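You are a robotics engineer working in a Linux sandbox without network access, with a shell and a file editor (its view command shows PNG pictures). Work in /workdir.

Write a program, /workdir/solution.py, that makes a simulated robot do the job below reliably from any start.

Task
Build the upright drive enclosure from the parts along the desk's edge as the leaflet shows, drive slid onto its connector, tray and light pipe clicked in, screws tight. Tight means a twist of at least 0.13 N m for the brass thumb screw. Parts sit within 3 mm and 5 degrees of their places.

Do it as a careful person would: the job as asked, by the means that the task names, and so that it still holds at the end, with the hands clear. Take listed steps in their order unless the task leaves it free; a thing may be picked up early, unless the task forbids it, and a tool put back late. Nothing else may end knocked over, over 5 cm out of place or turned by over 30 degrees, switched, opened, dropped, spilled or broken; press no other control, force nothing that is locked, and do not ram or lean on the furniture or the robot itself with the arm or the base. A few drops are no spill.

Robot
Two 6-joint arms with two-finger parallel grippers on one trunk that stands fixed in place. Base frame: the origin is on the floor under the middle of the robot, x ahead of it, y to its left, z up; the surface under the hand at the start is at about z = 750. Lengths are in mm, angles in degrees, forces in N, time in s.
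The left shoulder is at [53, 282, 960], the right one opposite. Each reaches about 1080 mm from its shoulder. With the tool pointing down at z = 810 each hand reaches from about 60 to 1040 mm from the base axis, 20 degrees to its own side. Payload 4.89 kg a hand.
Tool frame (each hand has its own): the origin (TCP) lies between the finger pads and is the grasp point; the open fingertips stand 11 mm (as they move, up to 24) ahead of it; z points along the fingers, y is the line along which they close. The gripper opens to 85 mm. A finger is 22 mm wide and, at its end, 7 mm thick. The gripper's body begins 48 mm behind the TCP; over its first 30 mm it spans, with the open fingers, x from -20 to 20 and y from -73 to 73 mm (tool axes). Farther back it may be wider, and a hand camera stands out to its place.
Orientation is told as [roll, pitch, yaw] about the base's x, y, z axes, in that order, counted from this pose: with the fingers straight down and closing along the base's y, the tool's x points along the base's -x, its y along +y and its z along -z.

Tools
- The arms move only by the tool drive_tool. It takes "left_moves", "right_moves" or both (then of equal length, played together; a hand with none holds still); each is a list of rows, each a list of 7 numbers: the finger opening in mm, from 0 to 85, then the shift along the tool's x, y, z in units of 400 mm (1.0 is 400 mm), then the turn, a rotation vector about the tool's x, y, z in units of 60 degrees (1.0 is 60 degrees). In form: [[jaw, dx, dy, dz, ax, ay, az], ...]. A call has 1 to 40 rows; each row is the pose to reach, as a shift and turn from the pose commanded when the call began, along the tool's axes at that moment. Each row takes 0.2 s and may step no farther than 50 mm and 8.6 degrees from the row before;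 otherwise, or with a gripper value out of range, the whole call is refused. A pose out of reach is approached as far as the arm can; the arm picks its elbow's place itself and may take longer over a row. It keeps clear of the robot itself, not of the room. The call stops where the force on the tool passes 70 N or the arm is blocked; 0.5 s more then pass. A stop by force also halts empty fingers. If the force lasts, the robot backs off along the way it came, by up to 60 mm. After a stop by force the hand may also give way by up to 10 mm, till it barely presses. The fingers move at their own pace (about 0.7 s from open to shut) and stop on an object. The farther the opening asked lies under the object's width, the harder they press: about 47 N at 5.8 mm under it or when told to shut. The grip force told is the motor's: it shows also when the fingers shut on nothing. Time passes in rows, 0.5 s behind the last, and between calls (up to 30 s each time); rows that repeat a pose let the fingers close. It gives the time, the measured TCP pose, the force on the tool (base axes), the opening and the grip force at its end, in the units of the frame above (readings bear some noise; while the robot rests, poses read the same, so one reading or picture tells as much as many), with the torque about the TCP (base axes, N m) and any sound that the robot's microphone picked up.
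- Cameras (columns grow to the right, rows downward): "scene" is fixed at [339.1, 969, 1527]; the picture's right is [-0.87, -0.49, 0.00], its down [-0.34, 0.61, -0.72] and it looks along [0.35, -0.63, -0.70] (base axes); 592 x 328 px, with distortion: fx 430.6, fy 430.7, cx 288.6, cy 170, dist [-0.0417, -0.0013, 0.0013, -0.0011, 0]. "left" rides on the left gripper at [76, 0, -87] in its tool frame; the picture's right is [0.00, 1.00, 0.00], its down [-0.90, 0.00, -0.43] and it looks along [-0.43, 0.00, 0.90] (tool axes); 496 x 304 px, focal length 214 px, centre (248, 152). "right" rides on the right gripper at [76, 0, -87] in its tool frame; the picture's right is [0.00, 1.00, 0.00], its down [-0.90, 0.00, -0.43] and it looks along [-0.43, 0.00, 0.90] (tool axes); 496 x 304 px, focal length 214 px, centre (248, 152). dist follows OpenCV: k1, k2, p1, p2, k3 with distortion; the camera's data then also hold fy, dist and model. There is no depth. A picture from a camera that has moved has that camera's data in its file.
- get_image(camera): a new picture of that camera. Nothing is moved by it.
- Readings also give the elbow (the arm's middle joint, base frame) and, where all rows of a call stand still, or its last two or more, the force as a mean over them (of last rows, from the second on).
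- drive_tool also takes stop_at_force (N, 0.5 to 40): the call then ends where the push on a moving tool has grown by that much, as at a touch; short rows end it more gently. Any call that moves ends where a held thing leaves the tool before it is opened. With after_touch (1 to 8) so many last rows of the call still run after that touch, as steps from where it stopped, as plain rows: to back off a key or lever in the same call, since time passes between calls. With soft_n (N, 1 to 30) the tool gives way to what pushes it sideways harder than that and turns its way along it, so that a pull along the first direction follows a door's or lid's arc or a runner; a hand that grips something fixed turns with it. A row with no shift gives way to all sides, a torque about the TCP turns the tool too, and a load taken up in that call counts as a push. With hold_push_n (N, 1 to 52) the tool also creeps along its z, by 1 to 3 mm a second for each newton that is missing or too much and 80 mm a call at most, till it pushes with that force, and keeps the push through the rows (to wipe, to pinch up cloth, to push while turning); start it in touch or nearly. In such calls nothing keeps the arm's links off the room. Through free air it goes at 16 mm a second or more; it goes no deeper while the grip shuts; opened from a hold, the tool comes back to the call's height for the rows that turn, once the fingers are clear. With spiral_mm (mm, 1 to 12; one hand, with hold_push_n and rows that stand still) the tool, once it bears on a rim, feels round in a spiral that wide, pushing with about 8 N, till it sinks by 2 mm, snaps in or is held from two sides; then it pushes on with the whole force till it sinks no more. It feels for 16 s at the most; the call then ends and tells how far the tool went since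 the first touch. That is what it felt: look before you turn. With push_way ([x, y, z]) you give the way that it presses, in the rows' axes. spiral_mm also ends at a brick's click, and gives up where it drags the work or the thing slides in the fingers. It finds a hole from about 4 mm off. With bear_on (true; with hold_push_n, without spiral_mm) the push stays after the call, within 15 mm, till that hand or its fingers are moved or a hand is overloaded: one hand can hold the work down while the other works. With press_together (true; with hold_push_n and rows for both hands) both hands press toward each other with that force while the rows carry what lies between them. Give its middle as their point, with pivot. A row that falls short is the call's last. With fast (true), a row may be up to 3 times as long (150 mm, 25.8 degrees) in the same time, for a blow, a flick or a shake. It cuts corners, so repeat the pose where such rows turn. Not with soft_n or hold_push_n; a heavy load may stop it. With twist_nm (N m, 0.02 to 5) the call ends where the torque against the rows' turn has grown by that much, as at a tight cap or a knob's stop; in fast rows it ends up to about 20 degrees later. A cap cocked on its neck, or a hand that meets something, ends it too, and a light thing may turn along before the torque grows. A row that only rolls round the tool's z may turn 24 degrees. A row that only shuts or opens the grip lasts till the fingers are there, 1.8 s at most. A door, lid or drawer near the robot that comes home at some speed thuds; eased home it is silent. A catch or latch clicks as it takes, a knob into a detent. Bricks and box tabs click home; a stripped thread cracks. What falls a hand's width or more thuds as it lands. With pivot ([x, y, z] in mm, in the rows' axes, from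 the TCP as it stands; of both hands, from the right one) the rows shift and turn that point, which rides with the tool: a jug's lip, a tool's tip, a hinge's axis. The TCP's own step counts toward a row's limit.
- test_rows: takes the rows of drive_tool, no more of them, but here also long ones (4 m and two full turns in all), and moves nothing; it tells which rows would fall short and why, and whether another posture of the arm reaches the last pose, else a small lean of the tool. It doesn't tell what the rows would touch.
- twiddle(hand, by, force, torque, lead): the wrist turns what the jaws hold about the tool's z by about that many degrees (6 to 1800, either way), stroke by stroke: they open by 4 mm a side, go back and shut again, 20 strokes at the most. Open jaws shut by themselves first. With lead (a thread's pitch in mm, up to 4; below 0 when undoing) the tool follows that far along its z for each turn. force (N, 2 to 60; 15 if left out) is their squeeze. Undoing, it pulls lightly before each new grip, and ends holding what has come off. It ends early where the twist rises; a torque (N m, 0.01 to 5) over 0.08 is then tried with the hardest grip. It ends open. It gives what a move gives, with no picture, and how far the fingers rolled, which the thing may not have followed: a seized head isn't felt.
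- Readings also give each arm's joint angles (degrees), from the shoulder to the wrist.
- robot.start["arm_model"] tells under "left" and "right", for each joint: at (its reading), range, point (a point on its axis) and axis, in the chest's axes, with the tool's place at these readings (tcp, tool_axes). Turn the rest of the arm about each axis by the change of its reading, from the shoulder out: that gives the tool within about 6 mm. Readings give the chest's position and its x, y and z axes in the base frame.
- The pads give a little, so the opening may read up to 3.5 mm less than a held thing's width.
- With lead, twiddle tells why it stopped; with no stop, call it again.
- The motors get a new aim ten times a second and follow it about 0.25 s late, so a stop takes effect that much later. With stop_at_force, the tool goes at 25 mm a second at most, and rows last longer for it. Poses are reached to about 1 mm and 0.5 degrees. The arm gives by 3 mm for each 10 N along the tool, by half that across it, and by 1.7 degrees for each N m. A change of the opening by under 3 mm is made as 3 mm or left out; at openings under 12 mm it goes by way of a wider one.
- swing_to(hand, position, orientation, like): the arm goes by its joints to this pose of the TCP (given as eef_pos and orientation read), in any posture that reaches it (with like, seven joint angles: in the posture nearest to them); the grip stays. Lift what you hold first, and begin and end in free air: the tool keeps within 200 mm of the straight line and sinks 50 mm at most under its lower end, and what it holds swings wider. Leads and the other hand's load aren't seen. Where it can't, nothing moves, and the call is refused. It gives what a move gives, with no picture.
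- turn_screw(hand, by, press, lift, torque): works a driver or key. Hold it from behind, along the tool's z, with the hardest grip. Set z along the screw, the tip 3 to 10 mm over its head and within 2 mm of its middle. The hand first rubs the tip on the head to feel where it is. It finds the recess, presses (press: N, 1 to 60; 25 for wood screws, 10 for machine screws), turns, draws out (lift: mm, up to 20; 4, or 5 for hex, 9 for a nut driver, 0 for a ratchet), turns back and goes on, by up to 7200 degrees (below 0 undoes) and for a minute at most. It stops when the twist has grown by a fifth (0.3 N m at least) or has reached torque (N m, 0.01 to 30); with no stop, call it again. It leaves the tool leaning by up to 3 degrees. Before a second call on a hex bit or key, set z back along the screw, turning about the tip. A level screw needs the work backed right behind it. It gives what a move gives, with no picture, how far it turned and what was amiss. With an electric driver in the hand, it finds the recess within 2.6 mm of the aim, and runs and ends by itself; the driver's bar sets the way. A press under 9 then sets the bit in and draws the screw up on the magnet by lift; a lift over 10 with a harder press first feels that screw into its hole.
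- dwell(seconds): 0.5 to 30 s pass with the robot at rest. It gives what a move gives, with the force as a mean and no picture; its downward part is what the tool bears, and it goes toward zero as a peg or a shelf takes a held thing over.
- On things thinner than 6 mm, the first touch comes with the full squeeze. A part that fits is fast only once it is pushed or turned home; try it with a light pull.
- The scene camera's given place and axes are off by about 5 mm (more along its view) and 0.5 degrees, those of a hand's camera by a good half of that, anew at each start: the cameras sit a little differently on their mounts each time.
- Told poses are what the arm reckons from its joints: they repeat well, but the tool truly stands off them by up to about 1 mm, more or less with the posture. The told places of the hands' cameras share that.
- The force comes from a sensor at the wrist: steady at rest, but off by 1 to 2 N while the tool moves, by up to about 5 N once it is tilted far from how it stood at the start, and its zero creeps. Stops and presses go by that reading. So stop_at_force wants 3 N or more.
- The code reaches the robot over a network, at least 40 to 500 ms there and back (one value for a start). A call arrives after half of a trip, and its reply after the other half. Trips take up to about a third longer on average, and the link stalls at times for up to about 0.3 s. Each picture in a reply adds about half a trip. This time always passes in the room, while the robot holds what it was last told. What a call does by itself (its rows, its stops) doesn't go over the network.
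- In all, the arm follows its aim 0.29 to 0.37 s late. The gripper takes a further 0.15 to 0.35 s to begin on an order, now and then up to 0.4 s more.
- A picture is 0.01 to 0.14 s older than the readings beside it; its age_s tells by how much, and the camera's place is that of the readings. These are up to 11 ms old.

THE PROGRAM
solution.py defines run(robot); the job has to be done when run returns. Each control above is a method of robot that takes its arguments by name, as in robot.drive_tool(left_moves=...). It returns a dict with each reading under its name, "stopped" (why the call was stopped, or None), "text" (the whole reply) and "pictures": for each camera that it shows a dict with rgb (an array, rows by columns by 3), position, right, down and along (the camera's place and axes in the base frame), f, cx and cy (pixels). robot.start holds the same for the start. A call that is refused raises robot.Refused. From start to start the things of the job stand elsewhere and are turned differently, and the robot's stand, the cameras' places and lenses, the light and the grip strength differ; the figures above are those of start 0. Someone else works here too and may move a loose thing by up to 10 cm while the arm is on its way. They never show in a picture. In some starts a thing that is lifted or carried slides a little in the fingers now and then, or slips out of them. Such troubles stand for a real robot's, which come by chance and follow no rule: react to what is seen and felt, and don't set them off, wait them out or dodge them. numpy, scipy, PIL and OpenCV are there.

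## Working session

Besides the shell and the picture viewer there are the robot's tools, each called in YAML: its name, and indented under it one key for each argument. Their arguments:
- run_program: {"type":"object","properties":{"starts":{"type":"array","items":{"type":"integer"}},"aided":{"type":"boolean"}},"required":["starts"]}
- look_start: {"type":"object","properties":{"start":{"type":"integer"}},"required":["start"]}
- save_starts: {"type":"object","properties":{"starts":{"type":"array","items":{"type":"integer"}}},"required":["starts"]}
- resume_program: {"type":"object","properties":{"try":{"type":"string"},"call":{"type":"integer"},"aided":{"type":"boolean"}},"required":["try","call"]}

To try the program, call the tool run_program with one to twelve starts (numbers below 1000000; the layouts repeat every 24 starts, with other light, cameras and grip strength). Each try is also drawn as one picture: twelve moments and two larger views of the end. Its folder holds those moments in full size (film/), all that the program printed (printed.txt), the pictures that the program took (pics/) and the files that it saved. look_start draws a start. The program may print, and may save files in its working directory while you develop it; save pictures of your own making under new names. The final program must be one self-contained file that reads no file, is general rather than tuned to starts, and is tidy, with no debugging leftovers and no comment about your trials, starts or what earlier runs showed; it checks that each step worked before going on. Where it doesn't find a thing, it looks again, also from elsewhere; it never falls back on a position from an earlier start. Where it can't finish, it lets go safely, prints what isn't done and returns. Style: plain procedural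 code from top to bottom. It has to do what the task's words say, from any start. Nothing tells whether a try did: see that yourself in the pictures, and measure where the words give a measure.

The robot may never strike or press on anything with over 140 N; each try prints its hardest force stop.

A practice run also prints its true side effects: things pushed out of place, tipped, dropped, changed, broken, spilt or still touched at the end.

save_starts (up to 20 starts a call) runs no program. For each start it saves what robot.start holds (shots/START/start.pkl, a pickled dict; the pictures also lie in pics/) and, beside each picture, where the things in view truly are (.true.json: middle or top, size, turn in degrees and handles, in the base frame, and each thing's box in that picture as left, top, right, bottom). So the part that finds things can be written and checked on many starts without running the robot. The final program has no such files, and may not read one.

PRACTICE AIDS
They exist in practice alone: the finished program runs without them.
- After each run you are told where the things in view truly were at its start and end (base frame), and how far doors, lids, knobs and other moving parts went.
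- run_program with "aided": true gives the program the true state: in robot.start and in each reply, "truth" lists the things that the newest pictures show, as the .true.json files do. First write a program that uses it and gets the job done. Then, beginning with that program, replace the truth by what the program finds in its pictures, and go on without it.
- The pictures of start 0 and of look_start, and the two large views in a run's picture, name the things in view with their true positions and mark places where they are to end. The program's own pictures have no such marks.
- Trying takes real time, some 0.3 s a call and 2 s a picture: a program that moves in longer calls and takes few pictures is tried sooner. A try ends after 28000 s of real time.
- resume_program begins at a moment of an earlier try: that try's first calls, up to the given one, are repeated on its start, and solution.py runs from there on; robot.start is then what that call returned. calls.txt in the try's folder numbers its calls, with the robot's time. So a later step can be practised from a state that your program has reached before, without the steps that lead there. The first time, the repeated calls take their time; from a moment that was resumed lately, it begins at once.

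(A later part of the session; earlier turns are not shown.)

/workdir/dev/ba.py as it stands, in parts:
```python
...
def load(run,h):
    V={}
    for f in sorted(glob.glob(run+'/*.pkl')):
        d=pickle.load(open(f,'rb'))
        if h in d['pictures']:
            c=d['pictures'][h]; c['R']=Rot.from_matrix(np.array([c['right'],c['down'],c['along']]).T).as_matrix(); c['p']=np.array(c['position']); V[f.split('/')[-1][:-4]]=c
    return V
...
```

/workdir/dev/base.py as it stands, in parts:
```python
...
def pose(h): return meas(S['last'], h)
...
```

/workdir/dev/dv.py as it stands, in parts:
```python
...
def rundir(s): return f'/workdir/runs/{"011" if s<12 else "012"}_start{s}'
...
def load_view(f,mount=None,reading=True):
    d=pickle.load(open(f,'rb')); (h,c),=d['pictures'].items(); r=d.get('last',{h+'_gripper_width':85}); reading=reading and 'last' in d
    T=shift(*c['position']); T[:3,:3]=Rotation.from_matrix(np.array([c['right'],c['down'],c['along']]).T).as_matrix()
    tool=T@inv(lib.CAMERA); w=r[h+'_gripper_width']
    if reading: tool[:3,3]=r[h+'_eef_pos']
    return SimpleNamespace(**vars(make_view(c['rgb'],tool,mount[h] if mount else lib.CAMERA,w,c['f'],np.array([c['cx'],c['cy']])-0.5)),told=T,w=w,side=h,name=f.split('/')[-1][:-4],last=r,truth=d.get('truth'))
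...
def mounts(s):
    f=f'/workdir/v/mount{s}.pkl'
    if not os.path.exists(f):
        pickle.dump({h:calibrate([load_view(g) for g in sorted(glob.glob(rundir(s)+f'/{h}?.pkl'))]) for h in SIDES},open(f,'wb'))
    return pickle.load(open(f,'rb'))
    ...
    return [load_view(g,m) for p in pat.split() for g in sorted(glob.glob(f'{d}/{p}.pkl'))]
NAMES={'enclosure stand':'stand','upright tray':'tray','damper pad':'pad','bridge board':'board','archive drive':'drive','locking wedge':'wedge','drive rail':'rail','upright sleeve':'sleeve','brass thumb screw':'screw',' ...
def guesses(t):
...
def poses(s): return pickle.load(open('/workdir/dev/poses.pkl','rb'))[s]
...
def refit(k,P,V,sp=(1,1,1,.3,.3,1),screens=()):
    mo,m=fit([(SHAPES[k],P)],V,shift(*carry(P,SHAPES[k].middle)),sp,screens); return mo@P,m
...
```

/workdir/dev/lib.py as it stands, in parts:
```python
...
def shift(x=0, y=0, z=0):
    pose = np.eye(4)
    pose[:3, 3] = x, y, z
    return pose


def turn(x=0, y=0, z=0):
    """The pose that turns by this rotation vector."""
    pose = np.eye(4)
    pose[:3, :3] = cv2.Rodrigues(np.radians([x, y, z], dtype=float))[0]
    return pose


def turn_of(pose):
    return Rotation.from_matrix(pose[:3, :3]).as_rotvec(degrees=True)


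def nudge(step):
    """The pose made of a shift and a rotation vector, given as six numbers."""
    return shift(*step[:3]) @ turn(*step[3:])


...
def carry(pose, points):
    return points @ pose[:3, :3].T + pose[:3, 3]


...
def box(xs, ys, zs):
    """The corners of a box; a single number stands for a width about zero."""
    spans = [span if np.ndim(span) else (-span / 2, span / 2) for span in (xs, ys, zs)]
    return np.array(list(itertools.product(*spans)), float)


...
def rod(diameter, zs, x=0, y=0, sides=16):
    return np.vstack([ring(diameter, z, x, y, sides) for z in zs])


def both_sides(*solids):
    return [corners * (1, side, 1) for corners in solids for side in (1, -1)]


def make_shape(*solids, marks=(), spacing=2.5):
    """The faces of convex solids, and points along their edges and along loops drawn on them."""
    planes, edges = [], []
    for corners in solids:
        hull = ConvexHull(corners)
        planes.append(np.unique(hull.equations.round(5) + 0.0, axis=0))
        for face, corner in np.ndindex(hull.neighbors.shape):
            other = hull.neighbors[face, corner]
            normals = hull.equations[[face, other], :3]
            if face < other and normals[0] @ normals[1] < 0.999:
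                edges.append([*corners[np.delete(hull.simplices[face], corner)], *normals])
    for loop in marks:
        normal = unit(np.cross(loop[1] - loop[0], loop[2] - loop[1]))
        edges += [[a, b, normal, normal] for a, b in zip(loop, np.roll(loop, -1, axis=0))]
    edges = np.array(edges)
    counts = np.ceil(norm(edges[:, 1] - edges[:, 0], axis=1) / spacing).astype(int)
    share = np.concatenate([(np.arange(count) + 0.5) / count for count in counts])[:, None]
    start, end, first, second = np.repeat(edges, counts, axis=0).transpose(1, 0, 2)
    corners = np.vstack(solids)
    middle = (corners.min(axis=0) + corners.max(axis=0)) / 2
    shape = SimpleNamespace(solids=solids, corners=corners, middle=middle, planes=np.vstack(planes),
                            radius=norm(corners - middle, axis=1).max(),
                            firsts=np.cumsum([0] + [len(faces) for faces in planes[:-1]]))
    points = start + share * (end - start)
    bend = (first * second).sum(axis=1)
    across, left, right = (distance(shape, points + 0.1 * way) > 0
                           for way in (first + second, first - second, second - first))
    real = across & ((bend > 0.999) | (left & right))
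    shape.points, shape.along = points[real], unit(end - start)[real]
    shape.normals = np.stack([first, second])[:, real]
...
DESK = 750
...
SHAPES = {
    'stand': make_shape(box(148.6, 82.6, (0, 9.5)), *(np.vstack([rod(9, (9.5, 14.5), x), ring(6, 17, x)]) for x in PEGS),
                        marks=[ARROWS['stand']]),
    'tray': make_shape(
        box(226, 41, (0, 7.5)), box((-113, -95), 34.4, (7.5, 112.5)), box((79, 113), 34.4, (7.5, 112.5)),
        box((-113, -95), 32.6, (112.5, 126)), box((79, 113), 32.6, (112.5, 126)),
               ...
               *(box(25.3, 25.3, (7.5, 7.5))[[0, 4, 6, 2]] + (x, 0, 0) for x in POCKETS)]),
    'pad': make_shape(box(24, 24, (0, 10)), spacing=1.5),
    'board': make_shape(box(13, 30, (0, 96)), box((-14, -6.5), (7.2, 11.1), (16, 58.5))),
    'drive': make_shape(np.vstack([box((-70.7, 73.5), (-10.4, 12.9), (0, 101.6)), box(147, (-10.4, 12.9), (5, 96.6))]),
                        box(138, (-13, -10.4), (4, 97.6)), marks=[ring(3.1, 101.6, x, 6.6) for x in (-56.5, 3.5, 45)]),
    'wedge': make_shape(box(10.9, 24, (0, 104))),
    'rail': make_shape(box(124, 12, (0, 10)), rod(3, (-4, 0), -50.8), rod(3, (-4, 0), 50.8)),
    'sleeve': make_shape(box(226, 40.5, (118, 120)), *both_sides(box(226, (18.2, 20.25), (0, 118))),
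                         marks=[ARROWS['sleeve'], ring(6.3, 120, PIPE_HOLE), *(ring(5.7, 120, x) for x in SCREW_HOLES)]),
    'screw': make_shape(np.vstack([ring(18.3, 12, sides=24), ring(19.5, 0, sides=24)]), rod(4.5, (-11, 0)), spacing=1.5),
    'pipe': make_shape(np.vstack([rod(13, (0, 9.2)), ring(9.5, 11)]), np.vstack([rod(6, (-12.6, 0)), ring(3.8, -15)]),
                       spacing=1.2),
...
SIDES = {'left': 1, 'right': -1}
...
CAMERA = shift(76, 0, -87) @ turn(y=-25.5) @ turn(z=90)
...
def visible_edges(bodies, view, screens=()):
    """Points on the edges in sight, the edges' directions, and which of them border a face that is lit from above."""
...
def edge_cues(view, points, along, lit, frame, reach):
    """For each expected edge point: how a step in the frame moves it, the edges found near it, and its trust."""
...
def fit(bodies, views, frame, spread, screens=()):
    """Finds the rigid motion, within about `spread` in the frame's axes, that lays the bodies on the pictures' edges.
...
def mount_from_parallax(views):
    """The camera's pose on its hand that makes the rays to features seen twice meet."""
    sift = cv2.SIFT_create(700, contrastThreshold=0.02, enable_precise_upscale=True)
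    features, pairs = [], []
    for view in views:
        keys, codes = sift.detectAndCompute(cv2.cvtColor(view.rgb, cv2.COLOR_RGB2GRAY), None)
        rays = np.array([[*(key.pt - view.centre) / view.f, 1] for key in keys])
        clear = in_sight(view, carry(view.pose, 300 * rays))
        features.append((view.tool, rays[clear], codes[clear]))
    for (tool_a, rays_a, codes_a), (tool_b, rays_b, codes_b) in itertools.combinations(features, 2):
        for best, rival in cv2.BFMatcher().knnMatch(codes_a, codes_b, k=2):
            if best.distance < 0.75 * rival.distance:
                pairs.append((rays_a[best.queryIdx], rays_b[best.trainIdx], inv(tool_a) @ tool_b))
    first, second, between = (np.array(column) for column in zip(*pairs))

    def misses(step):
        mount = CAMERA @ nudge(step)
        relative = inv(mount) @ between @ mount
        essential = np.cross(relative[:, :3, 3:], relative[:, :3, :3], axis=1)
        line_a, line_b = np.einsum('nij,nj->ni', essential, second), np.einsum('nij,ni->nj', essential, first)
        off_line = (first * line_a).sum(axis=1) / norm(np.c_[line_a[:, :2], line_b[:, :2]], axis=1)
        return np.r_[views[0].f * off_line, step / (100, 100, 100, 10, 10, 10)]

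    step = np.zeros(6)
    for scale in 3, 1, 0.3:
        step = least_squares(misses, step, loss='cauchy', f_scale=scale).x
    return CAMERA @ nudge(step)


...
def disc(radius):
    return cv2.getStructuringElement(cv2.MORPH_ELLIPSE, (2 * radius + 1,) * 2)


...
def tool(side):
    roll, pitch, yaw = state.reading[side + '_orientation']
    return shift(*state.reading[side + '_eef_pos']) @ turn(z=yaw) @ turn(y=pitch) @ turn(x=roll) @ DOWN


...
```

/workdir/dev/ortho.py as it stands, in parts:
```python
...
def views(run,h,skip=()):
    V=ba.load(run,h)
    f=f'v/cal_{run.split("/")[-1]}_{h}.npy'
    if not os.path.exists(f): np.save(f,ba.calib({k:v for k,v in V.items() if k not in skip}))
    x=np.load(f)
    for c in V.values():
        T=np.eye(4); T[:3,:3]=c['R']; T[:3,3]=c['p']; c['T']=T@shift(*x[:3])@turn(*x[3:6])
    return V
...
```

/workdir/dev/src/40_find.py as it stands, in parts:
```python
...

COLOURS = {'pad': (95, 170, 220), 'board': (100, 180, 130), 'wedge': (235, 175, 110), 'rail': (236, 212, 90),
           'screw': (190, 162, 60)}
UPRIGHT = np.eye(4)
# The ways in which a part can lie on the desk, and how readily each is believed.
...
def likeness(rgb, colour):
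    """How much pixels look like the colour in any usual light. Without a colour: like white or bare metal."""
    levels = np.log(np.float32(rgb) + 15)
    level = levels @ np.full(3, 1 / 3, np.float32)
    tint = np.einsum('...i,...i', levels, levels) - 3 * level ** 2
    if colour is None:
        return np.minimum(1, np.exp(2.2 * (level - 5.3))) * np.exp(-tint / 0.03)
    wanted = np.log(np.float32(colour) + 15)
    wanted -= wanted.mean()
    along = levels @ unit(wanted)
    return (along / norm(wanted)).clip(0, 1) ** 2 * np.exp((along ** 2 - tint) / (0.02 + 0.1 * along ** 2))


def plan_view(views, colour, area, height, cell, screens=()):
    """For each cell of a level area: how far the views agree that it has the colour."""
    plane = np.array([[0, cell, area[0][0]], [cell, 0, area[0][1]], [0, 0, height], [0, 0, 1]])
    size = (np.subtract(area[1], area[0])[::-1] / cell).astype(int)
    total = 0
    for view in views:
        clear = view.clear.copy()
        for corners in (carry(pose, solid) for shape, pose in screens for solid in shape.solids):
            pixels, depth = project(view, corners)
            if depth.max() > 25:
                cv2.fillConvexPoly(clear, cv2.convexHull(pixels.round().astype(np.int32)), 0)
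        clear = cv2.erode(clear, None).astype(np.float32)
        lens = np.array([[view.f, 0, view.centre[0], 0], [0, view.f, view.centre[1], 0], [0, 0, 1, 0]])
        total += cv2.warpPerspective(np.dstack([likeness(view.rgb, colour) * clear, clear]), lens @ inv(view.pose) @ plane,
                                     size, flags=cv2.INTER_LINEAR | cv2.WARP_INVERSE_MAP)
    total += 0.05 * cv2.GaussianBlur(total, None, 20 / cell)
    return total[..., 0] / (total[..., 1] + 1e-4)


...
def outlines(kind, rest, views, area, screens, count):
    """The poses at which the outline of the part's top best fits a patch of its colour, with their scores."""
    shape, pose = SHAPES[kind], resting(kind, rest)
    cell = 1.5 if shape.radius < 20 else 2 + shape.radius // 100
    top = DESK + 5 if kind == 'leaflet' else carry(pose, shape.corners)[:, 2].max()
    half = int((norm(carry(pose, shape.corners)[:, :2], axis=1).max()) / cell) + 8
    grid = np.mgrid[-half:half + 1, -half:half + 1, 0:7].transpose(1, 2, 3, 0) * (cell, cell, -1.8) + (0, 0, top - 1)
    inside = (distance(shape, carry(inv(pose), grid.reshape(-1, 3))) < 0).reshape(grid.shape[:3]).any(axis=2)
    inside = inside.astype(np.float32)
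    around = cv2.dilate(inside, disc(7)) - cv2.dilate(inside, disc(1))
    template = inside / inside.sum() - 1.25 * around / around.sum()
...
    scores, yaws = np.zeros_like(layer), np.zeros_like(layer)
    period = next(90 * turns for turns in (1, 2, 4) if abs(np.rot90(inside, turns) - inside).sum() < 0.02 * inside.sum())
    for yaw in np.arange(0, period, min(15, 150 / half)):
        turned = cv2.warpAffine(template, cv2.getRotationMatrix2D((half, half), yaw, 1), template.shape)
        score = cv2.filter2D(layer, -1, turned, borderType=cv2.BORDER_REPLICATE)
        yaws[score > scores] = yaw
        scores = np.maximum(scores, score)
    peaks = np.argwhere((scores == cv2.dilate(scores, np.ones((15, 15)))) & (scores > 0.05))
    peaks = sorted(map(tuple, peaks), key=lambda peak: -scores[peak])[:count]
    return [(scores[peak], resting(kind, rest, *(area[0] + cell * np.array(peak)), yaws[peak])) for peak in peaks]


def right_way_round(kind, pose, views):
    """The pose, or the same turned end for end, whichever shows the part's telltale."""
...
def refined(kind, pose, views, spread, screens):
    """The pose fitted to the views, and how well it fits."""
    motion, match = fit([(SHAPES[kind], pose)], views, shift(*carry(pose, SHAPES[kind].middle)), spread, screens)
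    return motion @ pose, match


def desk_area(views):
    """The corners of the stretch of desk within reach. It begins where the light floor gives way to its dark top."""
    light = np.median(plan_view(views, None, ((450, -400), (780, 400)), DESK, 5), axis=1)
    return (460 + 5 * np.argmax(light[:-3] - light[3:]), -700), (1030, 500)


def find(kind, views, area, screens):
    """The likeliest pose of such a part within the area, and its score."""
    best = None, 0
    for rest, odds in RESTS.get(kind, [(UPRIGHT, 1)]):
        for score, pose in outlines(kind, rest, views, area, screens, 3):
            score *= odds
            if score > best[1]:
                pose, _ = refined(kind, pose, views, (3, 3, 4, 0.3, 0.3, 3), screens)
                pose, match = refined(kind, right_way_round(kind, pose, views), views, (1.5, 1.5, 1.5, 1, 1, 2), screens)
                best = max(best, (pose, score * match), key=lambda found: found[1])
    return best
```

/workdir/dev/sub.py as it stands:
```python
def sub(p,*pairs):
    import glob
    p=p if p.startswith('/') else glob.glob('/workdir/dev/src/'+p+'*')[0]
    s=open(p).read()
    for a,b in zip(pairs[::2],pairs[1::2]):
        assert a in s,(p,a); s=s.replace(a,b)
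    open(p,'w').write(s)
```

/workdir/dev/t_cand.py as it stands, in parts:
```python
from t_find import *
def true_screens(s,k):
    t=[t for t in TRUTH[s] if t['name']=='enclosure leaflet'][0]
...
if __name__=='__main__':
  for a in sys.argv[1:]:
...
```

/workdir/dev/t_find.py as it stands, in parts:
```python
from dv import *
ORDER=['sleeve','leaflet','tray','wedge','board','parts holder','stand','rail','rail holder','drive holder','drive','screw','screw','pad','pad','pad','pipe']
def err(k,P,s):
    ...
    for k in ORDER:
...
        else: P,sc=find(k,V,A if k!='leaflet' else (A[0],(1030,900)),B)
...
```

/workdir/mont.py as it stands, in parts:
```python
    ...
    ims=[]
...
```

View /workdir/v/a.png

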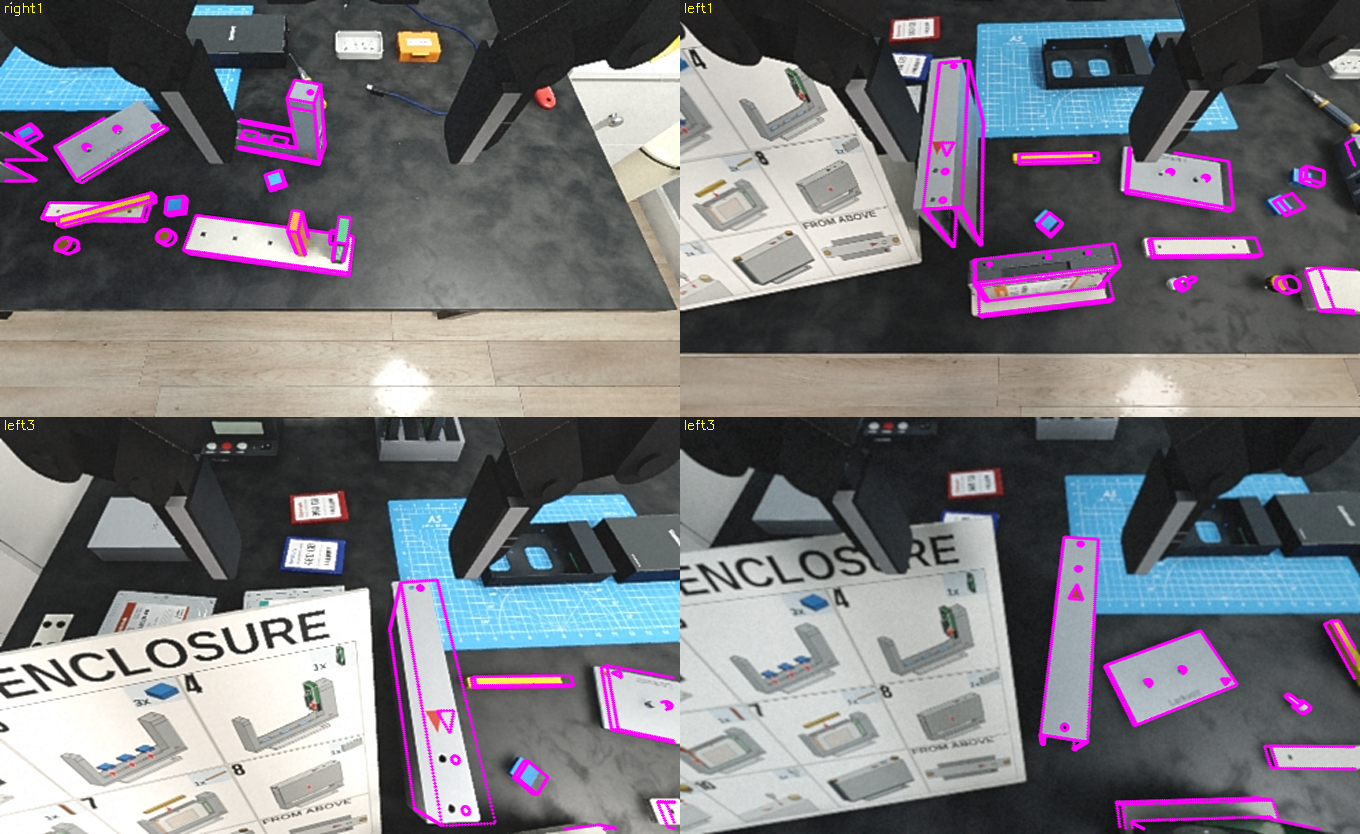

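```bash
cd /workdir; cat > /tmp/a.py <<'E'
from dv import *
import inspect
src=inspect.getsource(lib.mount_from_parallax).replace("    return CAMERA @ nudge(step)","    r=least_squares(misses, step, loss='cauchy', f_scale=scale); m=misses(step)[:-6]; rot=np.array([norm(turn_of(b)) for b in between])>30; ok=abs(m)<0.6\n    print(step,'sd',0.3*np.sqrt(np.diag(inv(r.jac.T@r.jac)))[3:],'same',(ok&~rot).sum(),(~rot).sum(),'turned',(ok&rot).sum(),rot.sum(),end='  ')")
exec(src)
for s in 12,23,13,5,1,22,6,8:
    for h in SIDES: mount_from_parallax([load_view(g) for g in sorted(glob.glob(rundir(s)+f'/{h}?.pkl'))])
    print(s)
E
dev/py /tmp/a.py; dev/py dev/t_cand.py 11:wedge,rail 23:sleeve
```

```text
[-10.13   0.32   2.07  -0.22   1.46   0.45] sd [0.08 0.03 0.05] same 102 343 turned 32 417  [-0.1  -2.09 -1.01 -0.2   0.04 -0.31] sd [0.07 0.04 0.02] same 218 747 turned 63 392  12
[-1.51 -0.99  5.71  0.24  0.17 -0.14] sd [0.05 0.04 0.03] same 162 368 turned 113 520  [ 2.33  0.12  1.85 -0.11 -0.54  0.11] sd [0.06 0.04 0.02] same 285 741 turned 50 334  23
[-0.51  2.61  0.77 -0.1   0.44 -0.03] sd [0.05 0.04 0.03] same 135 344 turned 74 488  [ 0.48 -0.59 -0.   -0.05 -0.01 -0.28] sd [0.06 0.04 0.02] same 259 554 turned 66 198  13
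[ 0.09  3.34  2.86  0.04  0.34 -0.25] sd [0.08 0.05 0.04] same 60 249 turned 77 351  [ 0.31  1.07 -8.23  0.55  0.02  0.01] sd [0.06 0.04 0.02] same 183 696 turned 96 464  5
[ 1.76  4.85 -7.76 -0.13  0.04  0.23] sd [0.08 0.03 0.04] same 70 196 turned 79 350  [-0.1  -2.48  5.9   0.18  0.04  0.62] sd [0.06 0.04 0.02] same 216 636 turned 54 432  1
[-2.12  0.68 -8.52  0.24  0.17  0.06] sd [0.06 0.06 0.03] same 98 366 turned 47 401  [2.5  1.47 3.43 0.21 0.03 0.06] sd [0.06 0.04 0.02] same 256 685 turned 93 392  22
[-1.99 -0.96 -6.59 -0.44 -0.11  0.15] sd [0.07 0.05 0.03] same 110 255 turned 86 444  [-3.22 -3.56  0.03 -0.15 -0.29  0.12] sd [0.08 0.03 0.02] same 244 703 turned 99 460  6
[ 4.45 -1.82  3.89 -0.03 -0.25 -0.14] sd [0.06 0.05 0.04] same 152 402 turned 73 496  [ 5.3  -0.91  3.19 -0.21  0.24 -0.25] sd [0.08 0.06 0.02] same 180 465 turned 32 201  8
11 wedge [0. 0. 0.] 0.29 (752,-210) e7/39 m0.20 e3/37 | 0.16 (914,-242) e170/14 m0.33 e166/14 | 0.11 (724,-178) e41/72 m0.12 e43/69
11 wedge [ 0. 90.  0.] 0.27 (816,33) e303/94 m0.33 e303/94 | 0.27 (824,9) e281/94 m0.34 e282/94 | 0.17 (760,-284) e54/92 m0.13 e52/93
11 wedge [90.  0.  0.] 0.22 (776,130) e302/104 m0.45 e298/106 | 0.21 (786,104) e278/104 m0.44 e280/106 | 0.17 (734,-192) e52/106 m0.13 e52/105
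11 rail [0. 0. 0.] 0.65 (802,68) e4/3 m0.65 e1/1 | 0.11 (762,-42) e116/12 m0.09 e117/12 | 0.11 (764,-60) e133/12 m0.10 e131/11
11 rail [90.  0.  0.] 0.66 (797,68) e6/91 m0.40 e2/91 | 0.13 (783,-14) e82/110 m0.10 e86/108 | 0.13 (738,106) e72/118 m0.09 e75/117
11 rail [180.   0.   0.] 0.67 (802,70) e5/179 m0.51 e4/179 | 0.11 (762,-50) e124/179 m0.10 e127/179 | 0.11 (760,-34) e109/179 m0.08 e110/179
23 sleeve [0. 0. 0.] 0.27 (982,299) e57/179 m0.24 e55/4 | 0.27 (1027,296) e102/175 m0.22 e100/180 | 0.18 (727,-208) e546/97 m0.22 e545/99
```

```bash
cd /workdir; cp dev/src/35_calibrate.py /tmp/35_old.py; cat > dev/src/35_calibrate.py <<'E'
def mount_from_fingers(views, mount):
    """The camera's pose on its hand, shifted until the bright sides of the open fingers are where they are seen."""
    sides = make_shape(*both_sides(box((7, 11), (43.75, 49), (-26.5, 7.3))), spacing=1)
    from_hand = [SimpleNamespace(**{**vars(view), 'pose': mount, 'hand': []}) for view in views]
    guesses = [shift(z=z) for z in (-5, 0, 5)]
    fits = [(*fit([(sides, guess)], from_hand, guess, (3, 3, 3, 0.001, 0.001, 0.001)), guess) for guess in guesses]
    motion, _, guess = max(fits, key=lambda result: result[1])
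    return inv(motion @ guess) @ mount


def mount_from_parallax(views, mount):
    """The camera's pose on its hand, turned about the fingers until the rays to features seen twice meet."""
    sift = cv2.SIFT_create(900, contrastThreshold=0.02, enable_precise_upscale=True)
    features, pairs = [], []
    for view in views:
        keys, codes = sift.detectAndCompute(cv2.cvtColor(view.rgb, cv2.COLOR_RGB2GRAY), cv2.erode(view.clear, disc(6)))
        features.append((view.tool, np.array([[*(key.pt - view.centre) / view.f, 1] for key in keys]), codes))
    for (tool_a, rays_a, codes_a), (tool_b, rays_b, codes_b) in itertools.combinations(features, 2):
        for best, rival in cv2.BFMatcher().knnMatch(codes_a, codes_b, k=2):
            if best.distance < 0.75 * rival.distance:
                pairs.append((rays_a[best.queryIdx], rays_b[best.trainIdx], inv(tool_a) @ tool_b))
    first, second, between = (np.array(column) for column in zip(*pairs))

    def turned(angles):
        return shift(9, 0, -10) @ turn(*angles) @ shift(-9, 0, 10) @ mount

    def misses(angles):
        relative = inv(turned(angles)) @ between @ turned(angles)
        essential = np.cross(relative[:, :3, 3:], relative[:, :3, :3], axis=1)
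        line_a, line_b = np.einsum('nij,nj->ni', essential, second), np.einsum('nij,ni->nj', essential, first)
        return views[0].f * (first * line_a).sum(axis=1) / norm(np.c_[line_a[:, :2], line_b[:, :2]], axis=1)

    guess = min(itertools.product(np.arange(-0.9, 1, 0.3), repeat=3), key=lambda angles: np.minimum(abs(misses(angles)), 1).sum())
    return turned(least_squares(misses, guess, loss='cauchy', f_scale=0.3).x)


def calibrate(views):
    return mount_from_fingers(views, mount_from_parallax(views, mount_from_fingers(views, CAMERA)))


E
mkdir -p v/oldmounts; mv v/mount*.pkl v/oldmounts/
cat > /tmp/a.py <<'E'
from dv import *
for s in map(int,sys.argv[1:]):
    old=pickle.load(open(f'/workdir/v/oldmounts/mount{s}.pkl','rb'))
    print(s,*[np.r_[turn_of(inv(CAMERA)@m),turn_of(inv(old[h])@m)] for h,m in mounts(s).items()])
E
(dev/py /tmp/a.py 0 1 2 3 4 5 6 7 8 9 10 11 > /tmp/o1 2>&1 & dev/py /tmp/a.py 12 13 14 15 16 17 18 19 20 21 22 23 > /tmp/o2 2>&1; wait); cat /tmp/o1 /tmp/o2
```

```text
0 [-0.06  0.04  0.28  0.    0.07  0.01] [ 0.23 -0.31 -0.22  0.06 -0.1  -0.02]
1 [ 0.    0.    0.    0.13 -0.04 -0.23] [ 0.33 -0.09  0.59  0.15 -0.13 -0.03]
2 [-0.03  0.06 -0.18 -0.01  0.13  0.05] [-0.23  0.11 -0.27  0.08  0.03 -0.  ]
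3 [ 0.14 -0.14  0.07  0.01 -0.02  0.08] [ 0.05  0.19  0.2   0.14 -0.03 -0.01]
4 [-0.13 -0.31  0.02 -0.03 -0.05 -0.01] [ 0.2  -0.03  0.05  0.03  0.15 -0.  ]
5 [-0.02  0.36 -0.28 -0.06  0.03 -0.03] [ 0.54  0.05  0.01 -0.    0.03  0.  ]
6 [-0.24 -0.16  0.1   0.2  -0.05 -0.04] [-0.04 -0.25  0.12  0.11  0.05 -0.  ]
7 [ 0.    0.    0.   -0.09 -0.01  0.04] [-0.    0.    0.    0.08  0.01  0.  ]
8 [-0.   -0.   -0.    0.03  0.25  0.14] [-0.57  0.51 -0.24 -0.36  0.26  0.  ]
9 [ 0.28 -0.11 -0.02  0.08  0.07 -0.01] [-0.12  0.02  0.08  0.1   0.02  0.01]
10 [ 0.    0.    0.    0.09 -0.13 -0.03] [ 0.11  0.19  0.27 -0.01 -0.04  0.01]
11 [-0.27 -0.19  0.21  0.03 -0.03 -0.04] [-0.07 -0.24 -0.04 -0.41 -0.17  0.02]
12 [ 0.   -0.   -0.    0.22 -1.46 -0.45] [-0.15  0.03 -0.3   0.05 -0.01  0.  ]
13 [-0.    0.3  -0.05  0.1  -0.14 -0.02] [ 0.08  0.04 -0.27  0.12  0.05  0.01]
14 [-0.06 -0.24  0.07  0.07  0.06 -0.07] [ 0.48 -0.03 -0.49  0.04  0.08  0.01]
15 [ 0.   -0.   -0.   -0.06 -0.15  0.02] [-0.    0.    0.    0.24 -0.1  -0.12]
16 [ 0.4   0.02  0.23  0.14 -0.07  0.01] [ 0.31 -0.12  0.23  0.2  -0.17 -0.01]
17 [ 0.17 -0.08 -0.05  0.06 -0.02  0.02] [ 0.33 -0.04  0.21  0.09  0.12  0.02]
18 [-0.08 -0.09 -0.19  0.08 -0.    0.03] [-0.    0.28  0.05  0.02 -0.04  0.01]
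19 [ 0.23  0.1  -0.23  0.18  0.06 -0.02] [-0.    0.    0.   -0.02 -0.03 -0.04]
20 [-0.08 -0.26 -0.32  0.06 -0.04  0.  ] [ 0.29 -0.08 -0.19  0.12 -0.12 -0.  ]
21 [-0.11  0.04 -0.16  0.08 -0.06 -0.03] [ 0.48  0.33  0.05 -0.01  0.02  0.01]
22 [ 0.35  0.02 -0.    0.11 -0.15 -0.06] [ 0.   -0.    0.   -0.21 -0.03 -0.06]
23 [ 0.24  0.23 -0.11  0.    0.05  0.03] [-0.13 -0.39  0.11 -0.02  0.15  0.01]
```

```bash
cd /workdir; dev/py - <<'E'
from sub import sub
sub('35',"""        features.append((view.tool, np.array([[*(key.pt - view.centre) / view.f, 1] for key in keys]), codes))
    for (tool_a, rays_a, codes_a), (tool_b, rays_b, codes_b) in itertools.combinations(features, 2):
        for best, rival in cv2.BFMatcher().knnMatch(codes_a, codes_b, k=2):
            if best.distance < 0.75 * rival.distance:
                pairs.append((rays_a[best.queryIdx], rays_b[best.trainIdx], inv(tool_a) @ tool_b))
""","""        rays = np.array([[*(key.pt - view.centre) / view.f, 1] for key in keys])
        ways = rays @ view.pose[:3, :3].T
        spots = view.pose[:3, 3] + ways * (DESK - view.pose[2, 3]) / ways[:, 2:]
        features.append(SimpleNamespace(tool=view.tool, rays=rays, codes=codes, spots=spots))
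    for a, b in itertools.combinations(features, 2):
        near = norm(a.spots[:, None] - b.spots, axis=2) < 40
        pairs += [(a.rays[match.queryIdx], b.rays[match.trainIdx], inv(a.tool) @ b.tool)
                  for match in cv2.BFMatcher().match(a.codes, b.codes, near.astype(np.uint8)) if match.distance < 230]
""","""    return turned(least_squares(misses, guess, loss='cauchy', f_scale=0.3).x)""","""    return turned(guess + least_squares(lambda more: misses(guess + more), np.zeros(3), loss='cauchy', f_scale=0.3).x)""","900, contrastThreshold=0.02","1200, contrastThreshold=0.012")
E
rm v/mount*.pkl
cat > /tmp/a.py <<'E'
from dv import *
def model_based(s,h,mount):
    V=[load_view(g,{h:mount}) for g in sorted(glob.glob(rundir(s)+f'/{h}?.pkl'))]
    P=[(k,Q) for k,Q in poses(s) if k in('stand','sleeve','parts holder','rail','pad','rail holder')]; B=[(SHAPES[k],Q) for k,Q in poses(s)]; tot=np.zeros(3)
    for it in range(3):
        P=[(k,refit(k,Q,V,(2,2,1,.1,.1,1),[b for b in B if norm((b[1]-Q)[:3,3])>12])[0]) for k,Q in P]; A=[];b=[]
        for i,(k,Q) in enumerate(P):
            for v in V:
                e=visible_edges([(SHAPES[k],Q)],v,[b for b in B if norm((b[1]-Q)[:3,3])>12])
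                if len(e[0])<15: continue
                s1,pl,w,tr=edge_cues(v,*e,Q,3); s2=edge_cues(v,*e,v.tool@shift(9,0,-10),3)[0]
                pull=w*np.exp(-.5*(pl/.8)**2); j=pull.argmax(1); r=np.arange(len(j)); W=np.sqrt(pull[r,j])
                M=np.zeros((len(j),3+4*len(P))); M[:,:3]=-s2[:,3:]; M[:,3+4*i:7+4*i]=s1[:,[0,1,2,5]]; A.append(M*W[:,None]); b.append(pl[r,j]*W)
        A=np.vstack(A); x=np.linalg.solve(A.T@A+np.eye(A.shape[1])*.1,A.T@np.concatenate(b))[:3]; tot+=x
        mount=shift(9,0,-10)@turn(*x)@shift(-9,0,10)@mount
        for v in V: v.pose=v.tool@mount
    return mount
for s in map(int,sys.argv[1:]):
    old=pickle.load(open(f'/workdir/v/oldmounts/mount{s}.pkl','rb'))
    print(s,*[np.r_[turn_of(inv(mb)@m),turn_of(inv(mb)@old[h])] for h,m in mounts(s).items() for mb in [model_based(s,h,m)]])
E
(dev/py /tmp/a.py 0 1 2 3 4 5 6 7 8 9 10 11 > /tmp/o1 2>&1 & dev/py /tmp/a.py 12 13 14 15 16 17 18 19 20 21 22 23 > /tmp/o2 2>&1; wait); cat /tmp/o1 /tmp/o2
```

```text
0 [ 0.03  0.03 -0.03  0.01 -0.08 -0.02] [-0.01 -0.03  0.01 -0.08  0.07 -0.01]
1 [ 0.02  0.05  0.05 -0.19  0.02  0.04] [ 0.01  0.02  0.05 -0.16  0.14  0.07]
2 [-0.04 -0.02  0.03 -0.01 -0.15 -0.05] [-0.   -0.04 -0.03 -0.04 -0.03 -0.04]
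3 [ 0.02  0.03 -0.03  0.02  0.04 -0.14] [-0.01  0.02 -0.   -0.11  0.09 -0.01]
4 [-0.03 -0.   -0.03  0.03  0.04 -0.01] [ 0.06  0.03  0.04  0.06 -0.1   0.06]
5 [-0.01  0.   -0.03 -0.   -0.03  0.02] [-0.04 -0.01  0.04 -0.03 -0.02  0.01]
6 [ 0.01 -0.01  0.   -0.22  0.07  0.04] [ 0.02  0.02 -0.03 -0.09 -0.03  0.01]
7 [-0.02  0.01 -0.02 -0.04 -0.08 -0.13] [ 0.02 -0.05  0.01 -0.11 -0.07  0.01]
8 [-0.01 -0.01  0.03 -0.01 -0.17 -0.04] [-0.57  0.23 -0.03 -0.17  0.02 -0.03]
9 [-0.02  0.01 -0.02 -0.13 -0.07  0.03] [ 0.03 -0.03  0.01 -0.1  -0.06  0.02]
10 [ 0.04  0.07 -0.01 -0.07  0.1  -0.07] [-0.01  0.01  0.02 -0.05  0.03 -0.01]
11 [ 0.01  0.02  0.01 -0.01  0.05  0.  ] [ 0.05  0.02 -0.01  0.45  0.16  0.  ]
12 [-0.01 -0.02 -0.01 -0.21  1.51  0.49] [ 0.03 -0.01  0.01 -0.03 -0.    0.  ]
13 [-0.05 -0.02  0.01 -0.1   0.15  0.05] [ 0.01 -0.01 -0.02 -0.08 -0.06 -0.02]
14 [-0.14 -0.03  0.02 -0.11 -0.02  0.01] [ 0.02 -0.01 -0.04 -0.01 -0.08 -0.06]
15 [-0.03 -0.01  0.02 -0.21  0.03  0.05] [-0.02 -0.01 -0.02 -0.28 -0.01  0.02]
16 [-0.    0.02 -0.02 -0.12  0.06 -0.02] [ 0.02  0.01 -0.02 -0.13  0.2   0.  ]
17 [ 0.01 -0.07  0.   -0.06 -0.03 -0.05] [ 0.01  0.02 -0.03 -0.06 -0.11 -0.03]
18 [-0.06 -0.03 -0.01 -0.12  0.02 -0.11] [ 0.06 -0.04  0.    0.07  0.03 -0.04]
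19 [-0.05 -0.04  0.04 -0.19 -0.09  0.01] [-0.02 -0.02  0.02 -0.08  0.04  0.02]
20 [ 0.04 -0.04  0.04 -0.02 -0.02  0.01] [ 0.03  0.01  0.01 -0.06  0.13  0.03]
21 [-0.02  0.04 -0.05 -0.09  0.02 -0.  ] [ 0.02 -0.02  0.02  0.03 -0.02 -0.  ]
22 [ 0.11  0.01  0.06 -0.01  0.18  0.1 ] [0.02 0.01 0.02 0.06 0.09 0.04]
23 [-0.   -0.   -0.02 -0.05 -0.06 -0.04] [-0.05 -0.02 -0.02 -0.03 -0.14 -0.04]
```

```bash
cd /workdir; cat > /tmp/a.py <<'E'
from dv import *
import inspect
src=inspect.getsource(lib.mount_from_parallax).replace("turn(*angles)","nudge(np.r_[0,0,0,angles][-6:])").replace("    return turned(guess + least_squares(lambda more: misses(guess + more), np.zeros(3), loss='cauchy', f_scale=0.3).x)","    x=np.r_[0,0,0,guess]+0.001\n    for f in 1,.3: x=x+least_squares(lambda m:misses(x+m),np.zeros(6),loss='cauchy',f_scale=f,x_scale=[5,5,5,1,1,1]).x\n    print(x[:3],(abs(misses(x))<.6).sum(),len(first),end=' ');return turned(x)")
exec(src)
for s in map(int,sys.argv[1:]):
    print(s,end=' ')
    for h in SIDES:
        V=[load_view(g) for g in sorted(glob.glob(rundir(s)+f'/{h}?.pkl'))]; m0=mount_from_fingers(V,CAMERA); m1=mount_from_parallax(V,m0); m2=mount_from_fingers(V,m1); p=np.array([9,0,-10.])
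        print(carry(m2@inv(m0),p)-p,end=' | ')
    print()
E
(dev/py /tmp/a.py 0 1 2 3 4 5 6 7 8 9 10 11 > /tmp/o1 2>&1 & dev/py /tmp/a.py 12 13 14 15 16 17 18 19 20 21 22 23 > /tmp/o2 2>&1; wait); cat /tmp/o1 /tmp/o2
```

```text
0 [ 0.31  0.13 -3.24] 406 1548 [ 0.    0.12 -0.08] | [ 0.48 -0.39 -0.6 ] 522 1203 [-0.   -0.03 -0.11] | 
1 [  1.29   0.57 -11.61] 137 276 [-0.01  0.14 -0.1 ] | [-0.34 -0.74 -2.53] 591 1590 [-0.01  0.31 -0.25] | 
2 [0.7  0.16 3.54] 541 1467 [-0.   -0.1   0.02] | [ 0.88 -0.01  0.79] 637 1495 [ 0.   -0.15  0.02] | 
3 [ 0.89 -0.4  10.92] 468 975 [0.   0.01 0.03] | [ 0.05 -0.18 -1.09] 595 1266 [-0.01  0.07  0.05] | 
4 [ 0.24 -0.92 -2.68] 225 363 [ 0.    0.06 -0.05] | [-0.02  1.    0.59] 672 1136 [0.01 0.05 0.02] | 
5 [ 1.86 -0.5  -6.11] 125 278 [-0.01 -0.25 -0.04] | [-0.09  0.01 -1.52] 799 2385 [0.01 0.02 0.11] | 
6 [ 2.3   1.67 -6.02] 283 914 [ 0.    0.13 -0.09] | [ 0.47  0.41 -0.85] 847 1894 [ 0.01  0.09 -0.03] | 
7 [0.61 0.08 2.32] 402 1016 [-0.    0.   -0.02] | [1.06 1.04 0.64] 285 375 [-0.    0.   -0.01] | 
8 [0.92 0.04 5.7 ] 532 1533 [ 0.01 -0.04 -0.02] | [-2.68  2.4   4.63] 282 415 [-3.55  2.17  3.25] | 
9 [ 0.39  0.66 -2.03] 530 2194 [0.   0.01 0.03] | [ 0.46 -0.02 -4.67] 371 636 [-0.01  0.02 -0.03] | 
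10 [ 0.27 -0.46  2.87] 183 304 [ 0.   -0.   -0.01] | [-0.55 -0.49 -2.06] 473 1114 [-0.02  0.09 -0.02] | 
11 [0.51 0.12 0.83] 542 1387 [ 0.    0.14 -0.  ] | [-0.02 -0.53 -0.51] 325 707 [ 0.  0. -0.] | 
12 [0.37 0.06 2.04] 433 1371 [-0.   -0.02  0.01] | [ 0.11 -0.72  2.09] 768 1790 [-0.   -0.17  0.34] | 
13 [-0.02 -0.86 -1.73] 388 1086 [ 0.   -0.11 -0.05] | [0.91 0.55 1.72] 355 484 [-0.   -0.13 -0.15] | 
14 [-0.22 -0.05 -6.45] 235 710 [-0.    0.15 -0.03] | [ 0.46  0.19 -1.08] 646 1134 [-0.01 -0.22 -0.11] | 
15 [ 0.76 -0.77 -1.56] 453 852 [ 0.   -0.05  0.  ] | [ 1.15 -0.72  2.6 ] 293 461 [-0.01  0.02 -0.  ] | 
16 [ 0.93 -0.81  3.67] 492 1440 [ 0.    0.06 -0.04] | [ 1.03 -0.33  0.84] 603 1523 [-0.01  0.13  0.08] | 
17 [ 0.03 -1.41  0.65] 325 1170 [0.   0.   0.02] | [0.69 0.71 1.44] 572 1053 [-0.    0.12  0.03] | 
18 [ 0.35 -0.12  8.69] 492 1615 [ 0.01 -0.06 -0.02] | [ 0.32 -0.75 -0.42] 566 1224 [-0.   -0.03 -0.02] | 
19 [ -0.11  -0.73 -10.68] 256 740 [ 0.01 -0.08  0.01] | [ 0.44 -0.04  2.51] 703 1646 [-0.    0.03  0.02] | 
20 [ 0.04 -0.82  1.44] 176 307 [-0.01 -0.12  0.45] | [-0.14 -0.39 -0.55] 277 396 [-0.   -0.09 -0.01] | 
21 [ 0.77  0.6  -6.93] 285 839 [-0.   -0.08  0.03] | [-0.08 -0.06 -2.63] 648 1319 [ 0.01 -0.03  0.03] | 
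22 [ -0.05  -2.85 -10.88] 207 751 [0.01 0.01 0.21] | [ 0.26 -0.61  2.32] 614 1060 [-0.    0.02  0.03] | 
23 [ 0.52 -1.05  3.41] 411 1247 [-0.   -0.15  0.05] | [1.12 0.93 2.41] 577 1145 [-0.01  0.18 -0.02] | 
```

```bash
cd /workdir; dev/py - <<'E'
from sub import sub
sub('35',"box((7, 11), ","box((7, 11.4), ","""    guesses = [shift(z=z) for z in (-5, 0, 5)]
    fits = [(*fit([(sides, guess)], from_hand, guess, (3, 3, 3, 0.001, 0.001, 0.001)), guess) for guess in guesses]
""","""    guesses = [shift(*offset) for offset in itertools.product(offsets, repeat=3)]
    fits = [(*fit([(sides, guess)], from_hand, guess, (2, 2, 2, 0.001, 0.001, 0.001)), guess) for guess in guesses]
""","def mount_from_fingers(views, mount):","def mount_from_fingers(views, mount, offsets):",
"    return mount_from_fingers(views, mount_from_parallax(views, mount_from_fingers(views, CAMERA)))","    rough = mount_from_fingers(views[:4], CAMERA, (-5, 0, 5))\n    return mount_from_fingers(views, mount_from_parallax(views, rough), (0,))")
sub('10',"def make_shape(*solids, marks=(), spacing=2.5):","def make_shape(*solids, marks=(), spacing=2.5, colour=(185, 185, 185)):","radius=norm(corners - middle, axis=1).max(),","radius=norm(corners - middle, axis=1).max(), colour=np.float32(colour),")
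sub('20',"(0, 10)), spacing=1.5)","(0, 10)), spacing=1.5, colour=(95, 170, 220))","(16, 58.5)))","(16, 58.5)), colour=(110, 180, 135))","(0, 104)))","(0, 104)), colour=(240, 190, 130))","(-4, 0), 50.8))","(-4, 0), 50.8), colour=(236, 212, 90))",
" rod(4.5, (-11, 0)), spacing=1.5)"," rod(4.5, (-11, 0)),\n                        spacing=1.5, colour=(205, 175, 65))")
s=open('dev/src/40_find.py').read(); a=s.index('COLOURS ='); b=s.index('UPRIGHT =')
open('dev/src/40_find.py','w').write(s[:a]+s[b:])
sub('40',"Without a colour: like white or bare metal.","Grey stands for white and bare metal too.","    if colour is None:","    if not np.ptp(colour):","np.log(np.float32(colour) + 15)","np.log(colour + 15)","(0.02 + 0.1 * along ** 2)","(0.02 + 0.06 * along ** 2)",
"""        for corners in (carry(pose, solid) for shape, pose in screens for solid in shape.solids):
""","""        for corners in solids:
""","""    total = 0
""","""    solids = [carry(pose, solid) for shape, pose in screens for solid in shape.solids
              if carry(pose, solid)[:, 2].max() > height or norm(shape.colour - colour) < 70]
    total = 0
""","""it has the colour.\"\"\"""","""it has the colour.

    Screens that are higher or of a like colour are left out.
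    \"\"\"""","plan_view(views, None, ((450, -400), (780, 400))","plan_view(views, SHAPES['leaflet'].colour, ((450, -400), (780, 400))",
"    return (460 + 5 * np.argmax(light[:-3] - light[3:]), -700), (1030, 500)","    drops = [light[:row].mean() + light[row] - 2 * light[row + 2:row + 7].mean() - 0.002 * row for row in range(6, 58)]\n    return (485 + 5 * np.argmax(drops), -680), (1010, 480)",
"    layer = plan_view(views, COLOURS.get(kind), area, top - 1, cell, screens)\n    scores, yaws = np.zeros_like(layer), np.zeros_like(layer)",
"    layer = plan_view(views, shape.colour, np.add(area, [[-half * cell], [half * cell]]), top - 1, cell, screens)\n    scores, yaws = np.zeros((2, *layer[half:-half, half:-half].shape))",
"turned, borderType=cv2.BORDER_REPLICATE)","turned)[half:-half, half:-half]",
"""        for score, pose in outlines(kind, rest, views, area, screens, 3):
            score *= odds
            if score > best[1]:
                pose, _ = refined(kind, pose, views, (3, 3, 4, 0.3, 0.3, 3), screens)
""","""        for score, pose in outlines('drive holder' if kind == 'drive' else kind, rest, views, area, screens, 4):
            score *= odds
            if score > best[1]:
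                spread = 3, 3, 4, 0.3, 0.3, 200 / norm(np.ptp(carry(rest, SHAPES[kind].corners), axis=0)[:2]) + 1
                pose, _ = refined(kind, shift(z=2) @ right_way_round(kind, pose, views), views, spread, screens)
""")
sub('/workdir/dev/t_find.py',"'wedge','board','parts holder','stand','rail','rail holder','drive holder','drive'","'board','rail','wedge','parts holder','stand','drive','drive holder','rail holder'","if k=='drive' and P is not None: P,sc=refined(k,right_way_round(k,P@shift(z=4),V),V,(2,2,1,.5,.5,1),B)","if k=='drive holder' and P is not None: P,sc=P@shift(z=-4),0")
E
rm v/mount*.pkl; cat dev/fit_truth.py | head -20
(dev/py dev/t_find.py 0 1 2 3 4 5 6 7 8 9 10 11 > /tmp/o1 2>&1 & dev/py dev/t_find.py 12 13 14 15 16 17 18 19 20 21 22 23 > /tmp/o2 2>&1; wait); cat /tmp/o1 /tmp/o2 | sed 's/ 0\././g; s/,-680//; s/drir.00|//'
```

```text
from dv import *
import collections
POSE={}; E=collections.defaultdict(list)
t0=time.time()
for s in range(24):
    V=survey_views(s); POSE[s]=[]
    T=[t for t in TRUTH[s] if t['name'] in NAMES]
    tall=[(t,(SHAPES[NAMES[t['name']]],guesses(t)[0])) for t in T if len(guesses(t))==1 and t['size'][2]>18]
    for t in T:
        k=NAMES[t['name']]; c=np.array([t['centre']])
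        vs=sorted([v for v in V if in_sight(v,c,v.hand)[0]],key=lambda v:norm(v.pose[:3,3]-c))[:5]
        m,n,P,g=fit_truth(t,vs,[b for u,b in tall if u is not t and norm(np.subtract(u['centre'],c))<200])
        POSE[s].append((k,P)); mid=SHAPES[k].middle
        E[k].append(np.r_[carry(P,mid)-carry(g,mid),turn_of(P@inv(g)),m])
pickle.dump(POSE,open('dev/poses.pkl','wb'))
for k,e in E.items(): print(f'{k:13}',np.mean(e,0),np.std(e,0),np.min(e,0)[-1].round(2))
print(time.time()-t0)
0 25 670|slee.34|leat.19|tray.29|boad.31|rail.47|wede.35|parr.46|stad.39|drie.12|rair.53|scrw.52|scrw.08 !!4mm 152deg|padd.52|padd.48|padd.42|pipe.25
1 26 665|slee.30|leat.20 !!4mm 0deg|tray.24|boad.22|rail.30 !!3mm 2deg|wede.30|parr.29|stad.26 !!3mm 1deg|drie.07|rair.09 !!4mm 2deg|scrw.41|scrw.34|padd.42|padd.37|padd.33|pipe.33
2 27 665|slee.39|leat.20 !!4mm 0deg|tray.30|boad.30|rail.48|wede.29|parr.43|stad.42|drie.08|rair.50|scrw.52|scrw.50|padd.53|padd.49|padd.41|pipe.37
3 27 670|slee.34|leat.24|tray.27|boad.29|rail.51|wede.28|parr.46|stad.37|drie.11|rair.50|scrw.48|scrw.43|padd.41|padd.38|padd.34|pipe.39
4 24 575|slee.44|leat.19|tray.23|boad.32|rail.44|wede.29|parr.42|stad.38|drie.14|rair.12|scrw.39|scrw.33|padd.48|padd.47|padd.42|pipe.30
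5 23 620|slee.36|leat.20|tray.31|boad.26|rail.50|wede.31|parr.41|stad.43|drie.11|rair.15|scrw.51|scrw.34|padd.52|padd.51|padd.50|pipe.24
6 20 670|slee.29|leat.21 !!4mm 0deg|tray.20|boad.25|rail.43|wede.32|parr.46|stad.30|drie.16|rair.54|scrw.45|scrw.45|padd.57|padd.44|padd.36|pipe.29
7 22 620|slee.36|leat.20 !!3mm 1deg|tray.33|boad.36|rail.52|wede.33|parr.46|stad.48|drie.10|rair.46|scrw.52|scrw.47|padd.58|padd.55|padd.49|pipe.35
8 22 670|slee.35|leat.22 !!3mm 0deg|tray.30|boad.31|rail.43|wede.31|parr.46|stad.41|drie.13|rair.13|scrw.48|scrw.43|padd.50|padd.44|padd.38|pipe.34
9 27 570|slee.38|leat.17|tray.17|boad.33|rail.48|wede.37|parr.45|stad.36|drie.14|rair.10|scrw.47|scrw.34|padd.52|padd.50|padd.45|pipe.29
10 25 625|slee.30|leat.18|tray.31|boad.28|rail.33|wede.31|parr.40|stad.38|drie.13|rair.42|scrw.41|scrw.34|padd.50|padd.45|padd.43|pipe.20
11 23 670|slee.28|leat.20|tray.25|boad.30|rail.46|wede.08 !!3mm 37deg|parr.40|stad.36|drie.13|rair.36|scrw.45|scrw.44|padd.46|padd.40|padd.35|pipe.37
12 24 620|slee.31|leat.19 !!3mm 0deg|tray.30|boad.28|rail.46|wede.32|parr.40|stad.43|drie.11|rair.54|scrw.46|scrw.26|padd.53 !!4mm 1deg|padd.47|padd.47|pipe.37
13 28 625|slee.38|leat.22|tray.17|boad.23|rail.36|wede.17|parr.28|stad.43|drie.09|rair.48|scrw.52|scrw.27|padd.36|padd.34|padd.17|pipe.21
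14 27 625|slee.29|leat.21 !!4mm 1deg|tray.23|boad.31|rail.41|wede.30|parr.45|stad.34|drie.09|rair.17|scrw.39|scrw.37|padd.46|padd.45|padd.40|pipe.31
15 26 670|slee.31|leat.21 !!3mm 0deg|tray.16|boad.27|rail.51|wede.36|parr.52 !!4mm 0deg|stad.37|drie.10|rair.57|scrw.50|scrw.38|padd.54|padd.53|padd.50|pipe.25 !!0mm 6deg
16 23 670|slee.33|leat.22 !!4mm 0deg|tray.25|boad.29|rail.50 !!4mm 179deg|wede.31|parr.47|stad.38|drie.10|rair.55|scrw.50|scrw.46|padd.53|padd.52|padd.39|pipe.31
17 24 670|slee.38|leat.20|tray.18|boad.22 !!3mm 4deg|rail.41|wede.25|parr.39|stad.33|drie.10|rair.47|scrw.51|scrw.49|padd.41|padd.41|padd.40|pipe.21
18 21 620|slee.36|leat.18 !!4mm 1deg|tray.25|boad.33|rail.48|wede.30|parr.45|stad.42|drie.09|rair.51|scrw.52|scrw.36|padd.53|padd.44|padd.43|pipe.36
19 22 575|slee.33|leat.19|tray.22|boad.33|rail.51|wede.35|parr.41|stad.37|drie.11|rair.47|scrw.39|scrw.36|padd.52|padd.52|padd.42|pipe.23
20 21 620|slee.39|leat.24|tray.25|boad.32|rail.51|wede.37|parr.50|stad.39|drie.13|rair.16|scrw.58|scrw.45|padd.57|padd.56|padd.51|pipe.34
21 25 670|slee.54|leat.21|tray.25|boad.27|rail.26|wede.30|parr.48|stad.34|drie.11|rair.51|scrw.54|scrw.43|padd.41|padd.38|padd.38|pipe.32
22 24 625|slee.42|leat.13 !!7mm 1deg|tray.33|boad.29|rail.39|wede.32|parr.40|stad.36|drie.07|rair.45|scrw.54|scrw.39|padd.48|padd.44|padd.38|pipe.30
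23 23 670|slee.19|leat.19 !!4mm 1deg|tray.17|boad.28|rail.48|wede.35|parr.50|stad.27|drie.10|rair.57|scrw.46|scrw.45|padd.50|padd.49|padd.48|pipe.36
```

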